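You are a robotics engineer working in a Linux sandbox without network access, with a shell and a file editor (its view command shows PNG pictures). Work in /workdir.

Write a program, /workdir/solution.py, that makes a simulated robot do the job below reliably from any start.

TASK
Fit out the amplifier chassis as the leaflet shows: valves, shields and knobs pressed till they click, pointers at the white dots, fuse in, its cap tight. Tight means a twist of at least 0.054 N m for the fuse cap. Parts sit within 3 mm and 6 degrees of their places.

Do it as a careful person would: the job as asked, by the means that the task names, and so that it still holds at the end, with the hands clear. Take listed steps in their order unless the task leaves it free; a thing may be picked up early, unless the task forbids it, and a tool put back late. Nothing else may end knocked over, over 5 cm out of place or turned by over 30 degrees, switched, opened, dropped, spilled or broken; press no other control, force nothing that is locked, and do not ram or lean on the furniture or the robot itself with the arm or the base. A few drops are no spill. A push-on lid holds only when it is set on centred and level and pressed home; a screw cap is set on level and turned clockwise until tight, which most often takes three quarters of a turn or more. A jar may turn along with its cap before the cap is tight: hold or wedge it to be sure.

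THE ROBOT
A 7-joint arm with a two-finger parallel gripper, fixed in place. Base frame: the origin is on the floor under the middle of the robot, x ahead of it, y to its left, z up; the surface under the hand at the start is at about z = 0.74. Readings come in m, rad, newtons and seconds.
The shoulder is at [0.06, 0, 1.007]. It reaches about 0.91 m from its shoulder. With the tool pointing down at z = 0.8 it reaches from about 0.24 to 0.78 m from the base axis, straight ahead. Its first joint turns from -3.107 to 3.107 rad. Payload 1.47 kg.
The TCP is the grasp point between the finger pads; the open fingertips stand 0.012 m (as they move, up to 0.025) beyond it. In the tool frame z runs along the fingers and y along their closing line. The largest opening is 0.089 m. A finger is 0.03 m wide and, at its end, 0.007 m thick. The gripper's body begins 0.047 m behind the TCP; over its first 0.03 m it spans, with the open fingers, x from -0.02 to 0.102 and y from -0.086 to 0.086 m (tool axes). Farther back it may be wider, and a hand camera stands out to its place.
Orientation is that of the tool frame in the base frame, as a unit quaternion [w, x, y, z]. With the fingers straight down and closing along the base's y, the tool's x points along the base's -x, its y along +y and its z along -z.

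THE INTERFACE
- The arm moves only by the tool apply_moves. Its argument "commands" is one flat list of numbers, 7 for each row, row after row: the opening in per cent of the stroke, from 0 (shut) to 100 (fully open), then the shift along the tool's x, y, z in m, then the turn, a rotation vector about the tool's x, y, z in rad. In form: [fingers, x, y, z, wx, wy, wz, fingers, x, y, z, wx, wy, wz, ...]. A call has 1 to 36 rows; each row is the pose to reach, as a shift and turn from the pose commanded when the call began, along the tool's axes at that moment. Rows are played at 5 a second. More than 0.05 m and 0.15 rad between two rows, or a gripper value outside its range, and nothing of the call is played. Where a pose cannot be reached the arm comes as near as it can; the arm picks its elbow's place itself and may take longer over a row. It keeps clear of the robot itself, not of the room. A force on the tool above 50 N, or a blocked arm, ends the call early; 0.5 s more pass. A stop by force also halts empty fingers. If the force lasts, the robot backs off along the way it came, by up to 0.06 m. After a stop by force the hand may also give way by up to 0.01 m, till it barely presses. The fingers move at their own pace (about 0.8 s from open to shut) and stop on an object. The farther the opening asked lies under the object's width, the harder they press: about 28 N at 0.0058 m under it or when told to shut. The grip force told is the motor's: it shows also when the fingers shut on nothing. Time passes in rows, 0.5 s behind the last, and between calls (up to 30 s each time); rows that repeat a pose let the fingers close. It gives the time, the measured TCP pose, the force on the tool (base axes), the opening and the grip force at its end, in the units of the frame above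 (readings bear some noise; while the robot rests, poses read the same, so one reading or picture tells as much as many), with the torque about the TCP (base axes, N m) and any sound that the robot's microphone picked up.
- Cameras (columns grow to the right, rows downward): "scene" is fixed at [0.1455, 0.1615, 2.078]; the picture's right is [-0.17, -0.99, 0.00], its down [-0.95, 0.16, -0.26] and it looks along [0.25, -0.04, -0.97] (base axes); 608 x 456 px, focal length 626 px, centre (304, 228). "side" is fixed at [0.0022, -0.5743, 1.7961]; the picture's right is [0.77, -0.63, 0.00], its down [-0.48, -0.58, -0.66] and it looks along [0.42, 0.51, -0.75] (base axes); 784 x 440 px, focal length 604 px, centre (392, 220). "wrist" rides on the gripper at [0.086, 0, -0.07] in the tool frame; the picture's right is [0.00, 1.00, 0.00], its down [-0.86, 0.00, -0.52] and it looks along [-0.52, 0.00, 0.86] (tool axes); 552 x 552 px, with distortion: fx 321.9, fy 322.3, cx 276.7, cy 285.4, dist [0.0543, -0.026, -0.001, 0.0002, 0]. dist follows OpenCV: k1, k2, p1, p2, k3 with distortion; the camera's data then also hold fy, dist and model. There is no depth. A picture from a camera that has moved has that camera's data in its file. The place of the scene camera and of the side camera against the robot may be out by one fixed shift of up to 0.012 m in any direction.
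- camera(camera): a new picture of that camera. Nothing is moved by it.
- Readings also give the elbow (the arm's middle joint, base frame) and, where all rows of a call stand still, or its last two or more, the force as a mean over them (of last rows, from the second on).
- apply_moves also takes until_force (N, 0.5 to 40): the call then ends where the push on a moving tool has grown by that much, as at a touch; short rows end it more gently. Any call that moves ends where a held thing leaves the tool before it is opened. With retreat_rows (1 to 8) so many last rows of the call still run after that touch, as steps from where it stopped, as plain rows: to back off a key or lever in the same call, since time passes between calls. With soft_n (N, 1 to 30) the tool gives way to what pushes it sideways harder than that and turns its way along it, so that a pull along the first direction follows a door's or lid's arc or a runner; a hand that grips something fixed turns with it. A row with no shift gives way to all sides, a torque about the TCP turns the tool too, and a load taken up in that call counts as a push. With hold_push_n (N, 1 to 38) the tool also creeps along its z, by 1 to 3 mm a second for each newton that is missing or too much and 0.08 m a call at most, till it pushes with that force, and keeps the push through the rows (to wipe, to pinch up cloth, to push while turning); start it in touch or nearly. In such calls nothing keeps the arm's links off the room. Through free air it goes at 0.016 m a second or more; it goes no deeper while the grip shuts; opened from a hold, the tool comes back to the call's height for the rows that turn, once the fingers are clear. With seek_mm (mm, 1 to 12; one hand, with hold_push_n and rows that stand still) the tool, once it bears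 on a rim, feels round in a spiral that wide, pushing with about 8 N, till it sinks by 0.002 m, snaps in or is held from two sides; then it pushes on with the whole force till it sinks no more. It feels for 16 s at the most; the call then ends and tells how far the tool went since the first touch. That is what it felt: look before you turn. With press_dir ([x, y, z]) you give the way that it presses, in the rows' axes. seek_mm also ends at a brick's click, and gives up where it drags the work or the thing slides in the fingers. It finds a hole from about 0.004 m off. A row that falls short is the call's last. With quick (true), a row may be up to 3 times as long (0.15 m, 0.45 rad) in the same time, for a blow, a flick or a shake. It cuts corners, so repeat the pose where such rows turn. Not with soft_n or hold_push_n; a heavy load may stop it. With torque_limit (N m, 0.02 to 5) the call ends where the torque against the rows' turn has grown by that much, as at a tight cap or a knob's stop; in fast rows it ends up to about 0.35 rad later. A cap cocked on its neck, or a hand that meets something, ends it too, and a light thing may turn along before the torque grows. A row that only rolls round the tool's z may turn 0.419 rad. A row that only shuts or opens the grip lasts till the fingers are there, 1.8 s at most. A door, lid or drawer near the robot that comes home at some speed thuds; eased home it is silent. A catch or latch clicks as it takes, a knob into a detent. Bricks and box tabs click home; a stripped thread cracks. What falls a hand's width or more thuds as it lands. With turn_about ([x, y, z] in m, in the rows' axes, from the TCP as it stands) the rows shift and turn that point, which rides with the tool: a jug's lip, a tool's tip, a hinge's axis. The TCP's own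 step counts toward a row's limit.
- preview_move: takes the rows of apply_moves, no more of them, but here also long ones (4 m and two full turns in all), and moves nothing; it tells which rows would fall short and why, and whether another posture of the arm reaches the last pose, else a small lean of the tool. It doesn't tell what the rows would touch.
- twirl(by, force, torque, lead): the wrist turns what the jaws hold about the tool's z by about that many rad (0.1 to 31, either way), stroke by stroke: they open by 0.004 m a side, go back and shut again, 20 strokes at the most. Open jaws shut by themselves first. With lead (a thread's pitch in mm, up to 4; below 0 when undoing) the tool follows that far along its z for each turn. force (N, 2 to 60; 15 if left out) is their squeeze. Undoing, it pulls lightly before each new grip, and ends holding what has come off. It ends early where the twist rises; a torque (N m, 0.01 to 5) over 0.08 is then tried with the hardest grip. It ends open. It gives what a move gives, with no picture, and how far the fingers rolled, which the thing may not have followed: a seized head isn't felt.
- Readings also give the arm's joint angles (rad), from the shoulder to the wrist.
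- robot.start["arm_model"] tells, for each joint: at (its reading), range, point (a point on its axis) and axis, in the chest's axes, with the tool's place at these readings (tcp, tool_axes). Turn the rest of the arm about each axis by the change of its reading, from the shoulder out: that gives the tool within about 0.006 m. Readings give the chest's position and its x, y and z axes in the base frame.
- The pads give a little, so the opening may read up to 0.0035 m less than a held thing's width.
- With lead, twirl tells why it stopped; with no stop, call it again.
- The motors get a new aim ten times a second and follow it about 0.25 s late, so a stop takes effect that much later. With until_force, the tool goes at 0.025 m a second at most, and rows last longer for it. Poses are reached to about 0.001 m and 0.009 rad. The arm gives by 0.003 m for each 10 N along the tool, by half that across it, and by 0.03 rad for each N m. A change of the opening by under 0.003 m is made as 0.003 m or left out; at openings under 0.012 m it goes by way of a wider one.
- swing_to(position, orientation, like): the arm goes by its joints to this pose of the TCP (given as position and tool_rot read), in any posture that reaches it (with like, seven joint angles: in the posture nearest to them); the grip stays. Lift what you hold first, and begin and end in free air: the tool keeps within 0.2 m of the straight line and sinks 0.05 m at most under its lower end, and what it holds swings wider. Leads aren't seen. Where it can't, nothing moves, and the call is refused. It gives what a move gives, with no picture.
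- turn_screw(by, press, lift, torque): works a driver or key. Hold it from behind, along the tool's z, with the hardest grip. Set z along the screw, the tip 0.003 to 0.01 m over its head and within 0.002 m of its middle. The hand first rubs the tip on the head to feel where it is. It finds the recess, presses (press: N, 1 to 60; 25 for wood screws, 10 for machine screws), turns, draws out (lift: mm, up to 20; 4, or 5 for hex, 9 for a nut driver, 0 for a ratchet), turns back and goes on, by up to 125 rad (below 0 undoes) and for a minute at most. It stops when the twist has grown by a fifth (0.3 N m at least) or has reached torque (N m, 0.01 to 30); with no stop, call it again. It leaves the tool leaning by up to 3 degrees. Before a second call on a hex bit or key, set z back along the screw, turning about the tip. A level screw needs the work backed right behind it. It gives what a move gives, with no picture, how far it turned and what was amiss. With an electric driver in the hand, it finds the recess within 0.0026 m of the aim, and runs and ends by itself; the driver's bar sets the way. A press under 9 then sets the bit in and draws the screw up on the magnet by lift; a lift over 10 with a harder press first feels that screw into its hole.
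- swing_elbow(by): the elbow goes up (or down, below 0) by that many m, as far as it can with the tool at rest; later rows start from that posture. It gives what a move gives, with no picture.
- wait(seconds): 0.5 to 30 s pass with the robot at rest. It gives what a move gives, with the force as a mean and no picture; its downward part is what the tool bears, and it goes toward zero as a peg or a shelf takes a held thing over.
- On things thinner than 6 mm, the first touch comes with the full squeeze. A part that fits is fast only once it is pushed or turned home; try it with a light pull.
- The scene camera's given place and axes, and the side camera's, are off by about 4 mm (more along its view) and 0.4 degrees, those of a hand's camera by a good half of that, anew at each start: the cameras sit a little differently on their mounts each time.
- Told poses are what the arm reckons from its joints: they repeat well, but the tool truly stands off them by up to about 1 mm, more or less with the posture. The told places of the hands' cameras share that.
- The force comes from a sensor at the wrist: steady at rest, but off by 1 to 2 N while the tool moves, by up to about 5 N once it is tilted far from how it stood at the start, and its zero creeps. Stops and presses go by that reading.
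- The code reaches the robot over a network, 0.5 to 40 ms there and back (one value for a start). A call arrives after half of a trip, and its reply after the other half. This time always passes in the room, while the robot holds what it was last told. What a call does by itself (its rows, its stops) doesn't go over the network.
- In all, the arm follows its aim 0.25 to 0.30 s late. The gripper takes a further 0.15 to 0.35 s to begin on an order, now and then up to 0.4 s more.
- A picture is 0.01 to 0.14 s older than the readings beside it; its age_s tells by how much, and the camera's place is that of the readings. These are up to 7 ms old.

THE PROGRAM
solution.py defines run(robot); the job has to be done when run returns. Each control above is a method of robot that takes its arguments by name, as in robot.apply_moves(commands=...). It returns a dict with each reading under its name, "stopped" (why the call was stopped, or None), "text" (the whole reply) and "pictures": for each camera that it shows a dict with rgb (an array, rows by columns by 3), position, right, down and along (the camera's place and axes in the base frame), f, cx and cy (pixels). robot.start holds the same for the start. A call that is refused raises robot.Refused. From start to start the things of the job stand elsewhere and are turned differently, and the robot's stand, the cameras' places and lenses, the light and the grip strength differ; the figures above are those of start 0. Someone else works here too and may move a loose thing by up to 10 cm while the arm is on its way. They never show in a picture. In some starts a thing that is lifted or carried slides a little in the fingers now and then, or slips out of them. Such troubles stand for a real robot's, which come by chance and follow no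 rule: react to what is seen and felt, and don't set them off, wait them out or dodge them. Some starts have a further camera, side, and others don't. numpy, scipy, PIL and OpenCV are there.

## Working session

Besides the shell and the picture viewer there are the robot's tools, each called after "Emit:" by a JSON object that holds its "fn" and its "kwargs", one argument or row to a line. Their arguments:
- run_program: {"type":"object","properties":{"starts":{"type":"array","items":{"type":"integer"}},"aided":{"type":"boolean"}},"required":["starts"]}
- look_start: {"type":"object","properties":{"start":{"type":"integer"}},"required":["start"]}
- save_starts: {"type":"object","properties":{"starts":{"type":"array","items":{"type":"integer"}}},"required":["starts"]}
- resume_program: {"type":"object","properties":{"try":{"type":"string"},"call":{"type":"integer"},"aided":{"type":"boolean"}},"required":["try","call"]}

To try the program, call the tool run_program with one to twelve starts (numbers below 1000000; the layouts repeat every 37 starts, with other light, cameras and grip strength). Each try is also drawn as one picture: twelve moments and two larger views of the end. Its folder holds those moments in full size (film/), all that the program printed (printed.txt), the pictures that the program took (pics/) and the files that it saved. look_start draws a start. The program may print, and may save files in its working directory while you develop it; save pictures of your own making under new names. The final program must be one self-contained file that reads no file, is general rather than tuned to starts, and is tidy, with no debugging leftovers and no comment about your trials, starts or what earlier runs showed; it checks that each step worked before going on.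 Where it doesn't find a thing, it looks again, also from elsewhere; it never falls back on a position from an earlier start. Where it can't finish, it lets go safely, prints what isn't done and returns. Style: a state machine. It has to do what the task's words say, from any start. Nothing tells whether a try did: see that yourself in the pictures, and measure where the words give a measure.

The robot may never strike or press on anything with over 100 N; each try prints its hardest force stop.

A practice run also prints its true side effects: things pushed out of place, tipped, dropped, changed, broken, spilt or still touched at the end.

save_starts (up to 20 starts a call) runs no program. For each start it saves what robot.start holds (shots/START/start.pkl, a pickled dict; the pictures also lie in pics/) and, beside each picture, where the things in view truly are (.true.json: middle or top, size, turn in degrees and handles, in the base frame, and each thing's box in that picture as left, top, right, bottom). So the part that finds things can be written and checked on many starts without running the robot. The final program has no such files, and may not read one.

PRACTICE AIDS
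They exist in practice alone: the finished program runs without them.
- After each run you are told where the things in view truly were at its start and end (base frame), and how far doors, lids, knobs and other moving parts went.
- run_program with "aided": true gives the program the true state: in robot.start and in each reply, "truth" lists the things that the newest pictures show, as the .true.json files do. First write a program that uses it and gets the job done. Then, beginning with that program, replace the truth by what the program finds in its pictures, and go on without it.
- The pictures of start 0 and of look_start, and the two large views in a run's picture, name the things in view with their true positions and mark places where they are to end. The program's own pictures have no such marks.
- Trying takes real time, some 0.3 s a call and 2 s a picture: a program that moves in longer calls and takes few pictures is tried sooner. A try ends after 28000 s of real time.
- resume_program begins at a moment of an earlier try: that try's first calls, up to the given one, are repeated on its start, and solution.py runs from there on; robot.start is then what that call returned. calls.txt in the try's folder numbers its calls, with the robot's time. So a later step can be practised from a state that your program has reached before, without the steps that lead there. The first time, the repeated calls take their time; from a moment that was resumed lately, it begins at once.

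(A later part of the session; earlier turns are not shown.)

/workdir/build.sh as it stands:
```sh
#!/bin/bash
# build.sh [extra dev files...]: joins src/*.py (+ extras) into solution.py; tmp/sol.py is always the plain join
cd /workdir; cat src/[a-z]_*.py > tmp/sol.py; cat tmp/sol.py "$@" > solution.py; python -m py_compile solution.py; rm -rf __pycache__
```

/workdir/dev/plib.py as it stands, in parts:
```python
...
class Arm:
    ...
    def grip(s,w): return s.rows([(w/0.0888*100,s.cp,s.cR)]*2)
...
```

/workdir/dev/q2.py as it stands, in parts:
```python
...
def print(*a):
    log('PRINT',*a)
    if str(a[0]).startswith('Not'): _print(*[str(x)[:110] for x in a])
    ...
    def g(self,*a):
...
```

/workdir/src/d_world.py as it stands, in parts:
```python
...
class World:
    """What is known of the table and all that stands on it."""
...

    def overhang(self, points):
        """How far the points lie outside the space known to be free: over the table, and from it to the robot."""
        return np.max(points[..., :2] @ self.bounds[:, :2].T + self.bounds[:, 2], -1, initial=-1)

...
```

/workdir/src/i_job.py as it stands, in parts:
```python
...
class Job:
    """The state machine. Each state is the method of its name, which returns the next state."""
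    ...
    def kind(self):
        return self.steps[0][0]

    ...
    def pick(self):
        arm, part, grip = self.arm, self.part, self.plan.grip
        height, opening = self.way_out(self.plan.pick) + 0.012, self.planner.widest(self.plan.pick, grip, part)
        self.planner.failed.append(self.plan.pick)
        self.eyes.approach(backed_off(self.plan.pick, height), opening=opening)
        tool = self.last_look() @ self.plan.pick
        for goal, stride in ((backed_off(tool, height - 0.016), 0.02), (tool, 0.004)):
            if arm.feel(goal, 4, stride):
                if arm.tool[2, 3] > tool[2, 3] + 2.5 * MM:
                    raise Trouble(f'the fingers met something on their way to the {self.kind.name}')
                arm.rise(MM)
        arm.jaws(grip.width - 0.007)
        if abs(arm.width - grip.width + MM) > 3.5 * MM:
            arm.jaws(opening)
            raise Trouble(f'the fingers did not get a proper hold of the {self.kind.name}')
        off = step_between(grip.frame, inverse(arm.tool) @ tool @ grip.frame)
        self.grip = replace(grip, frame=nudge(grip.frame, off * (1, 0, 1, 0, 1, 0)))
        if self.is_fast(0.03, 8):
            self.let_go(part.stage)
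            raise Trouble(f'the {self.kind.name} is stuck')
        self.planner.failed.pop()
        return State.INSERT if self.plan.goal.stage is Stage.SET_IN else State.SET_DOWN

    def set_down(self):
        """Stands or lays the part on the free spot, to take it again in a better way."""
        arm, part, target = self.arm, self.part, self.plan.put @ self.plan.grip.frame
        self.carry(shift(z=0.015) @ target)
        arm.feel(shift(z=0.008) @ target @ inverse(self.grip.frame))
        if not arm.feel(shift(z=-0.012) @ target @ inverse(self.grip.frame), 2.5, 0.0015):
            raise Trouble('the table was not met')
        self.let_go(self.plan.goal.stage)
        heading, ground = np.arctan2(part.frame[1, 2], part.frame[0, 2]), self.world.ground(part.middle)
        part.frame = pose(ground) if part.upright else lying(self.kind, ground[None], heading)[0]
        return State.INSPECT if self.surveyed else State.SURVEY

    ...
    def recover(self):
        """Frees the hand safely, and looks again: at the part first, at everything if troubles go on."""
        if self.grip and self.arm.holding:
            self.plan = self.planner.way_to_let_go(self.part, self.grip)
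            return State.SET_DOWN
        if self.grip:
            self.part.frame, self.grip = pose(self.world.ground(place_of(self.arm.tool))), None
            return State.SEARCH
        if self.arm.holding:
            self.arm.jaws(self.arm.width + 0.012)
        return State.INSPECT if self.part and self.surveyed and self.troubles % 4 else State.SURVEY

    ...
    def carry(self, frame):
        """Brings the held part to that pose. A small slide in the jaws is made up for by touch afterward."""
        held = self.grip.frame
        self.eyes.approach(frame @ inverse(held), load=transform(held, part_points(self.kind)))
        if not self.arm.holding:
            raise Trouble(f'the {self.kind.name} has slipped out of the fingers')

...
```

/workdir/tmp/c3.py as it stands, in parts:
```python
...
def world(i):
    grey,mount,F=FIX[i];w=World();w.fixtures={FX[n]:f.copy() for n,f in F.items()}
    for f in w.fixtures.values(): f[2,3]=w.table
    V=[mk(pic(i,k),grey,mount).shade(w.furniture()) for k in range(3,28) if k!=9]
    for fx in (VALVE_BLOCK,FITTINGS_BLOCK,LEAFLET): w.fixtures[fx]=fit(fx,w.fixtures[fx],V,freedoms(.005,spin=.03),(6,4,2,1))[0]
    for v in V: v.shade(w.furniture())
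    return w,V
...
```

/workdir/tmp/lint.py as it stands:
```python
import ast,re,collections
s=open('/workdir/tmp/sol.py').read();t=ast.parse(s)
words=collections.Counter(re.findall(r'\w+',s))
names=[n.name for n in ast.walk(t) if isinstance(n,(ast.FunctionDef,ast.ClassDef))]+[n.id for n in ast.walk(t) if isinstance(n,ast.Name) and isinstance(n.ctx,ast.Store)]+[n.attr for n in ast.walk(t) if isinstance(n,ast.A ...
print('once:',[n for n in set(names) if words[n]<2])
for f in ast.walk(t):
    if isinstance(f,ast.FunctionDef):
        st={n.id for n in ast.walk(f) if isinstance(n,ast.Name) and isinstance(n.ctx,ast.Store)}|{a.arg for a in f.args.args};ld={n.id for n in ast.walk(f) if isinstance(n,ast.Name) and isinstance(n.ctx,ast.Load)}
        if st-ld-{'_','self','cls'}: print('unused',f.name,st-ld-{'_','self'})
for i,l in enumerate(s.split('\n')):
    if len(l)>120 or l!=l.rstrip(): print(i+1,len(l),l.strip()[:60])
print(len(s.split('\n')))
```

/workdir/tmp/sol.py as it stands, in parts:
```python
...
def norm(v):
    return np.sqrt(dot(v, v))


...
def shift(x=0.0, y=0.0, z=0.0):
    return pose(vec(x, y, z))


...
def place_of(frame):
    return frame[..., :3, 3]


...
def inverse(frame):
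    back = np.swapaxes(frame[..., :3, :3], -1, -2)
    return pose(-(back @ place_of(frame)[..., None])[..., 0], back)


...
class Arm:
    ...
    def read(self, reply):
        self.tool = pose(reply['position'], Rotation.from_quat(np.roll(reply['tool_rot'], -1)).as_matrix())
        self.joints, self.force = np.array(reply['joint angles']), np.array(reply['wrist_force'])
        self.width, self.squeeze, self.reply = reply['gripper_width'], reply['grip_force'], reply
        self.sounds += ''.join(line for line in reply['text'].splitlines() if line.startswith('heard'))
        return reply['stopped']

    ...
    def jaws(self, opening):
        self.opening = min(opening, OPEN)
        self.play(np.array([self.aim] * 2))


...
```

Emit:
{"fn": "resume_program", "kwargs": {
  "try": "031_start245",
  "call": 222
}}

```text
start 245: the program ran to its end; ended at 450 s after 6 calls; force stops 0; side effects: va shield0 is still touched; picture: runs/033_start245/film.png
truly, at the start (base frame, m): amplifier chassis middle [0.368, 0.422, 0.796], turned -145.0 degrees; amplifier fuse middle [0.484, 0.219, 0.761], turned -44.0 degrees; small valve middle [0.244, 0.657, 0.784], turned -43.0 degrees; small valve middle [0.149, 0.656, 0.784], turned -43.0 degrees; small valve middle [0.156, 0.561, 0.784], turned -43.0 degrees; valve shield middle [0.528, 0.364, 0.754], turned 141.0 degrees; valve shield middle [0.622, 0.262, 0.787], turned -44.0 degrees; black output valve middle [0.193, 0.704, 0.795], turned -43.0 degrees; black output valve middle [0.079, 0.548, 0.756], turned -1.0 degrees; brown rectifier valve middle [0.2, 0.609, 0.792], turned -43.0 degrees; red knob middle [0.577, 0.215, 0.766], turned 6.0 degrees; cream knob middle [0.524, 0.305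, 0.766], turned -103.0 degrees; fuse cap middle [0.534, 0.17, 0.767], turned -44.0 degrees; valve block middle [0.174, 0.633, 0.751], turned -43.0 degrees
truly, at the end (base frame, m): amplifier chassis middle [0.368, 0.422, 0.796], turned -145.0 degrees; amplifier fuse middle [0.484, 0.219, 0.761], turned -44.0 degrees; small valve middle [0.365, 0.427, 0.825], turned -176.0 degrees; small valve middle [0.414, 0.461, 0.826], turned 174.0 degrees; small valve middle [0.465, 0.496, 0.825], turned -175.0 degrees; valve shield middle [0.637, 0.01, 0.786], turned -166.0 degrees; valve shield middle [0.617, 0.406, 0.754], turned 16.0 degrees; black output valve middle [0.193, 0.704, 0.795], turned -43.0 degrees; black output valve middle [0.079, 0.548, 0.756], turned -1.0 degrees; brown rectifier valve middle [0.2, 0.609, 0.792], turned -43.0 degrees; red knob middle [0.577, 0.215, 0.766], turned 6.0 degrees; cream knob middle [0.524, 0.305, 0.766], turned -103.0 degrees; fuse cap middle [0.534, 0.17, 0.767], turned -44.0 degrees; fittings block middle [0.552, 0.239, 0.748], turned -44.0 degrees
0.028 18.0
0.021 0.028 18.5 445.3
0.018 0.028 27.3 446.3
0.014 0.028 26.6 447.3
0.006 0.028 27.3 448.3
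0 0.028 27.9 449.3
0 0.028 27.1 450.3
```

```bash
cd /workdir && ./build.sh && tail -1 solution.py
```

```text
    Job(robot).run()
```

```bash
cd /workdir && python - <<'EOF'
def sub(p,old,new):
    s=open(p).read();assert s.count(old)==1,(p,old,s.count(old));open(p,'w').write(s.replace(old,new))
J='src/i_job.py'
sub(J,'''        """Stands or lays the part on the free spot, to take it again in a better way."""
''','''        """Stands or lays the part on the free spot, to take it again in a better way.

        The table is felt for from well above: a part that has slid in the fingers meets it early.
        """
''')
sub(J,"self.carry(shift(z=0.015) @ target)","self.carry(shift(z=0.045) @ target)")
sub(J,"shift(z=-0.012) @ target @ inverse(self.grip.frame), 2.5","shift(z=-0.02) @ target @ inverse(self.grip.frame), 2.5")
sub(J,"arm.jaws(grip.width - 0.007)","arm.jaws(grip.width - 0.011)")
sub(J,'''        if self.grip and self.arm.holding:
            self.plan = self.planner.way_to_let_go''','''        if self.grip and self.arm.holding:
            self.world.rule_out(place_of(self.plan.put @ self.plan.grip.frame))
            self.plan = self.planner.way_to_let_go''')
sub('src/d_world.py','''    def overhang(self, points):''','''    def rule_out(self, place):
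        """Strikes a place where a part could not be put off the bare ones."""
        self.bare = self.bare[norm((self.bare - place)[:, :2]) > 0.03]

    def overhang(self, points):''')
EOF
sed -i 's/"""Strikes a place where a part could not be put off the bare ones."""/"""No longer counts this place as bare, since a part could not be put there."""/' src/d_world.py
cat > dev/q4.py <<'EOF'


# ---- dev: the model of the grip is put out, as if the part had slid down in the fingers
_pick4=Job.pick;_SLID=set()
def _pick(self):
    r=_pick4(self);n=len(self.steps)
    d={12:.012,10:.018,9:.010,8:.022,7:.03,5:.02,4:.006,2:.006,1:.005}.get(n)
    if d and n not in _SLID:
        _SLID.add(n);self.grip=replace(self.grip,frame=self.grip.frame@shift(z=d));print('FORCED slide',d,self.kind.name,r)
    return r
Job.pick=_pick
EOF
python - <<'EOF'
import glob,re,numpy as np
o=[]
for r in sorted(glob.glob('runs/01[89]_start*')+glob.glob('runs/02[0345]_start*')):
    a=np.array([(float(w),float(g)) for w,g in re.findall(r' w([\d.-]+) g([\d.]+)',open(r+'/moves.txt').read())])
    for i in range(1,len(a)-2):
        if a[i-1,0]>30 and a[i+2,0]>30 and 12<a[i,0]<22 and 12<a[i+1,0]<22: o.append(f'{a[i,0]:.0f}/{a[i+1,1]:.0f}')
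print(*o)
EOF
./build.sh; python tmp/lint.py; ./build.sh dev/hook.py dev/q2.py dev/q4.py
```

```text
20/16 20/16 20/16 20/16 20/18 20/19 20/18 20/19 20/18 20/18 20/18 19/19 20/19 20/19 20/16 20/18 20/19 19/17 20/16 20/19 19/16 20/18 20/16 20/17 19/18 20/16 20/18 20/16 20/16 20/18 20/18 20/16 20/16 20/18 20/16 20/16 19/16 19/19 20/18 20/19
once: ['__post_init__', 'choose', 'recover', 'set_down', 'withdraw', 'screw', 'press', 'align']
2014
```

Emit:
{"fn": "run_program", "kwargs": {
  "starts": [245,240,243,222],
  "aided": true
}}

```text
start 245: the program ran to its end; ended at 1449 s after 777 calls; force stops 2, the hardest at 50 N; side effects: none; picture: runs/034_start245/film.png
truly, at the start (base frame, m): amplifier chassis middle [0.368, 0.422, 0.796], turned -145.0 degrees; amplifier fuse middle [0.484, 0.219, 0.761], turned -44.0 degrees; small valve middle [0.244, 0.657, 0.784], turned -43.0 degrees; small valve middle [0.149, 0.656, 0.784], turned -43.0 degrees; small valve middle [0.156, 0.561, 0.784], turned -43.0 degrees; valve shield middle [0.528, 0.364, 0.754], turned 141.0 degrees; valve shield middle [0.622, 0.262, 0.787], turned -44.0 degrees; black output valve middle [0.193, 0.704, 0.795], turned -43.0 degrees; black output valve middle [0.079, 0.548, 0.756], turned -1.0 degrees; brown rectifier valve middle [0.2, 0.609, 0.792], turned -43.0 degrees; red knob middle [0.577, 0.215, 0.766], turned 6.0 degrees; cream knob middle [0.524, 0.305, 0.766], turned -103.0 degrees; fuse cap middle [0.534, 0.17, 0.767], turned -44.0 degrees; valve block middle [0.174, 0.633, 0.751], turned -43.0 degrees
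truly, at the end (base frame, m): amplifier chassis middle [0.368, 0.421, 0.796], turned -145.0 degrees; amplifier fuse middle [0.228, 0.402, 0.801], turned -85.0 degrees; small valve middle [0.365, 0.426, 0.825], turned -55.0 degrees; small valve middle [0.415, 0.461, 0.825], turned 172.0 degrees; small valve middle [0.465, 0.496, 0.825], turned -175.0 degrees; valve shield middle [0.415, 0.461, 0.827], turned -103.0 degrees; valve shield middle [0.465, 0.496, 0.827], turned -159.0 degrees; black output valve middle [0.315, 0.387, 0.842], turned 154.0 degrees; black output valve middle [0.263, 0.351, 0.842], turned 101.0 degrees; brown rectifier valve middle [0.402, 0.372, 0.839], turned -146.0 degrees; red knob middle [0.432, 0.544, 0.807], turned -143.0 degrees; cream knob middle [0.382, 0.509, 0.807], turned -145.0 degrees; fuse cap middle [0.228, 0.402, 0.81], turned 126.0 degrees; valve block middle [0.174, 0.633, 0.751], turned -43.0 degrees; fittings block middle [0.552, 0.239, 0.748], turned -44.0 degrees; amplifier leaflet middle [0.571, 0.687, 0.873], turned -35.0 degrees
steps left 0 t 1448.5

start 240: the program ran to its end; ended at 1499 s after 793 calls; force stops 2, the hardest at 50 N; side effects: none; picture: runs/034_start240/film.png
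truly, at the start (base frame, m): amplifier chassis middle [0.377, 0.388, 0.796], turned -131.0 degrees; amplifier fuse middle [0.519, 0.175, 0.761], turned -45.0 degrees; small valve middle [0.32, 0.586, 0.751], turned -134.0 degrees; small valve middle [0.173, 0.642, 0.784], turned -44.0 degrees; small valve middle [0.178, 0.546, 0.784], turned -44.0 degrees; valve shield middle [0.631, 0.343, 0.754], turned 68.0 degrees; valve shield middle [0.658, 0.216, 0.787], turned -45.0 degrees; black output valve middle [0.218, 0.688, 0.795], turned -44.0 degrees; black output valve middle [0.056, 0.61, 0.756], turned 146.0 degrees; brown rectifier valve middle [0.223, 0.593, 0.792], turned -44.0 degrees; red knob middle [0.612, 0.169, 0.766], turned 5.0 degrees; cream knob middle [0.519, 0.27, 0.751], turned -138.0 degrees; fuse cap middle [0.568, 0.126, 0.767], turned -45.0 degrees; fittings block middle [0.587, 0.194, 0.748], turned -45.0 degrees; amplifier leaflet middle [0.591, 0.692, 0.873], turned -53.0 degrees
truly, at the end (base frame, m): amplifier chassis middle [0.377, 0.388, 0.796], turned -131.0 degrees; small valve middle [0.373, 0.392, 0.825], turned 115.0 degrees; small valve middle [0.412, 0.438, 0.826], turned -177.0 degrees; small valve middle [0.452, 0.485, 0.825], turned -161.0 degrees; valve shield middle [0.412, 0.438, 0.827], turned -171.0 degrees; valve shield middle [0.452, 0.485, 0.827], turned -166.0 degrees; black output valve middle [0.334, 0.342, 0.842], turned 179.0 degrees; black output valve middle [0.293, 0.295, 0.842], turned 151.0 degrees; brown rectifier valve middle [0.422, 0.349, 0.839], turned -131.0 degrees; red knob middle [0.409, 0.523, 0.807], turned -132.0 degrees; cream knob middle [0.369, 0.476, 0.807], turned -130.0 degrees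; fuse cap middle [0.246, 0.335, 0.81], turned 147.0 degrees; valve block middle [0.198, 0.617, 0.751], turned -44.0 degrees; fittings block middle [0.587, 0.194, 0.748], turned -45.0 degrees; amplifier leaflet middle [0.591, 0.692, 0.873], turned -53.0 degrees
steps left 0 t 1499.3

start 243: the program ran to its end; ended at 1647 s after 840 calls; force stops 0; side effects: none; picture: runs/034_start243/film.png
truly, at the start (base frame, m): amplifier chassis middle [0.369, 0.44, 0.796], turned -155.0 degrees; amplifier fuse middle [0.49, 0.221, 0.761], turned -45.0 degrees; small valve middle [0.261, 0.681, 0.784], turned -49.0 degrees; small valve middle [0.166, 0.691, 0.784], turned -49.0 degrees; small valve middle [0.205, 0.565, 0.751], turned -152.0 degrees; valve shield middle [0.569, 0.346, 0.77], turned 149.0 degrees; valve shield middle [0.629, 0.262, 0.787], turned -45.0 degrees; black output valve middle [0.215, 0.734, 0.795], turned -49.0 degrees; black output valve middle [0.116, 0.649, 0.795], turned -49.0 degrees; brown rectifier valve middle [0.211, 0.639, 0.792], turned -49.0 degrees; red knob middle [0.583, 0.216, 0.766], turned 5.0 degrees; cream knob middle [0.494, 0.361, 0.75], turned 116.0 degrees; fuse cap middle [0.552, 0.115, 0.751], turned 10.0 degrees; fittings block middle [0.559, 0.24, 0.748], turned -45.0 degrees; amplifier leaflet middle [0.58, 0.679, 0.873], turned -39.0 degrees
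truly, at the end (base frame, m): amplifier chassis middle [0.369, 0.44, 0.796], turned -155.0 degrees; small valve middle [0.422, 0.472, 0.825], turned -76.0 degrees; small valve middle [0.477, 0.497, 0.825], turned 145.0 degrees; small valve middle [0.366, 0.446, 0.825], turned 89.0 degrees; valve shield middle [0.422, 0.471, 0.827], turned -55.0 degrees; valve shield middle [0.477, 0.497, 0.827], turned -44.0 degrees; black output valve middle [0.254, 0.389, 0.842], turned -68.0 degrees; black output valve middle [0.311, 0.416, 0.842], turned -155.0 degrees; brown rectifier valve middle [0.394, 0.386, 0.839], turned -159.0 degrees; red knob middle [0.453, 0.55, 0.807], turned -155.0 degrees; cream knob middle [0.397, 0.524, 0.807], turned -155.0 degrees; fuse cap middle [0.228, 0.445, 0.81], turned -166.0 degrees; valve block middle [0.188, 0.665, 0.751], turned -49.0 degrees; amplifier leaflet middle [0.58, 0.679, 0.873], turned -39.0 degrees; fittings block middle [0.559, 0.24, 0.748], turned -45.0 degrees
steps left 0 t 1647.2

start 222: the program ran to its end; ended at 1218 s after 676 calls; force stops 2, the hardest at 50 N; side effects: none; picture: runs/034_start222/film.png
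truly, at the start (base frame, m): amplifier chassis middle [0.448, 0.118, 0.796], turned -95.0 degrees; amplifier fuse middle [0.446, -0.149, 0.761], turned -86.0 degrees; small valve middle [0.571, 0.35, 0.784], turned -88.0 degrees; small valve middle [0.503, 0.418, 0.784], turned -88.0 degrees; small valve middle [0.441, 0.345, 0.784], turned -88.0 degrees; valve shield middle [0.573, -0.141, 0.787], turned -86.0 degrees; valve shield middle [0.577, -0.21, 0.787], turned -86.0 degrees; black output valve middle [0.568, 0.42, 0.795], turned -88.0 degrees; black output valve middle [0.439, 0.416, 0.795], turned -88.0 degrees; brown rectifier valve middle [0.506, 0.348, 0.792], turned -88.0 degrees; red knob middle [0.512, -0.215, 0.766], turned -36.0 degrees; cream knob middle [0.507, -0.097, 0.75], turned -177.0 degrees; fuse cap middle [0.451, -0.219, 0.767], turned -86.0 degrees; valve block middle [0.505, 0.383, 0.751], turned -88.0 degrees
truly, at the end (base frame, m): amplifier chassis middle [0.448, 0.118, 0.796], turned -95.0 degrees; amplifier fuse middle [0.373, -0.002, 0.801], turned -162.0 degrees; small valve middle [0.442, 0.119, 0.825], turned -125.0 degrees; small valve middle [0.447, 0.179, 0.825], turned -136.0 degrees; small valve middle [0.453, 0.24, 0.825], turned -124.0 degrees; valve shield middle [0.453, 0.24, 0.827], turned -161.0 degrees; valve shield middle [0.447, 0.179, 0.827], turned 88.0 degrees; black output valve middle [0.435, -0.007, 0.842], turned -88.0 degrees; black output valve middle [0.44, 0.055, 0.842], turned -95.0 degrees; brown rectifier valve middle [0.508, 0.113, 0.839], turned -95.0 degrees; red knob middle [0.395, 0.245, 0.807], turned -95.0 degrees; cream knob middle [0.39, 0.184, 0.807], turned -97.0 degrees; fuse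 cap middle [0.373, -0.002, 0.81], turned 81.0 degrees; fittings block middle [0.51, -0.18, 0.748], turned -86.0 degrees; valve block middle [0.505, 0.383, 0.751], turned -88.0 degrees; amplifier leaflet middle [0.794, 0.183, 0.873], turned -94.0 degrees
steps left 0 t 1217.5
```

```bash
cd /workdir && ./build.sh
```

```text
(no output)
```

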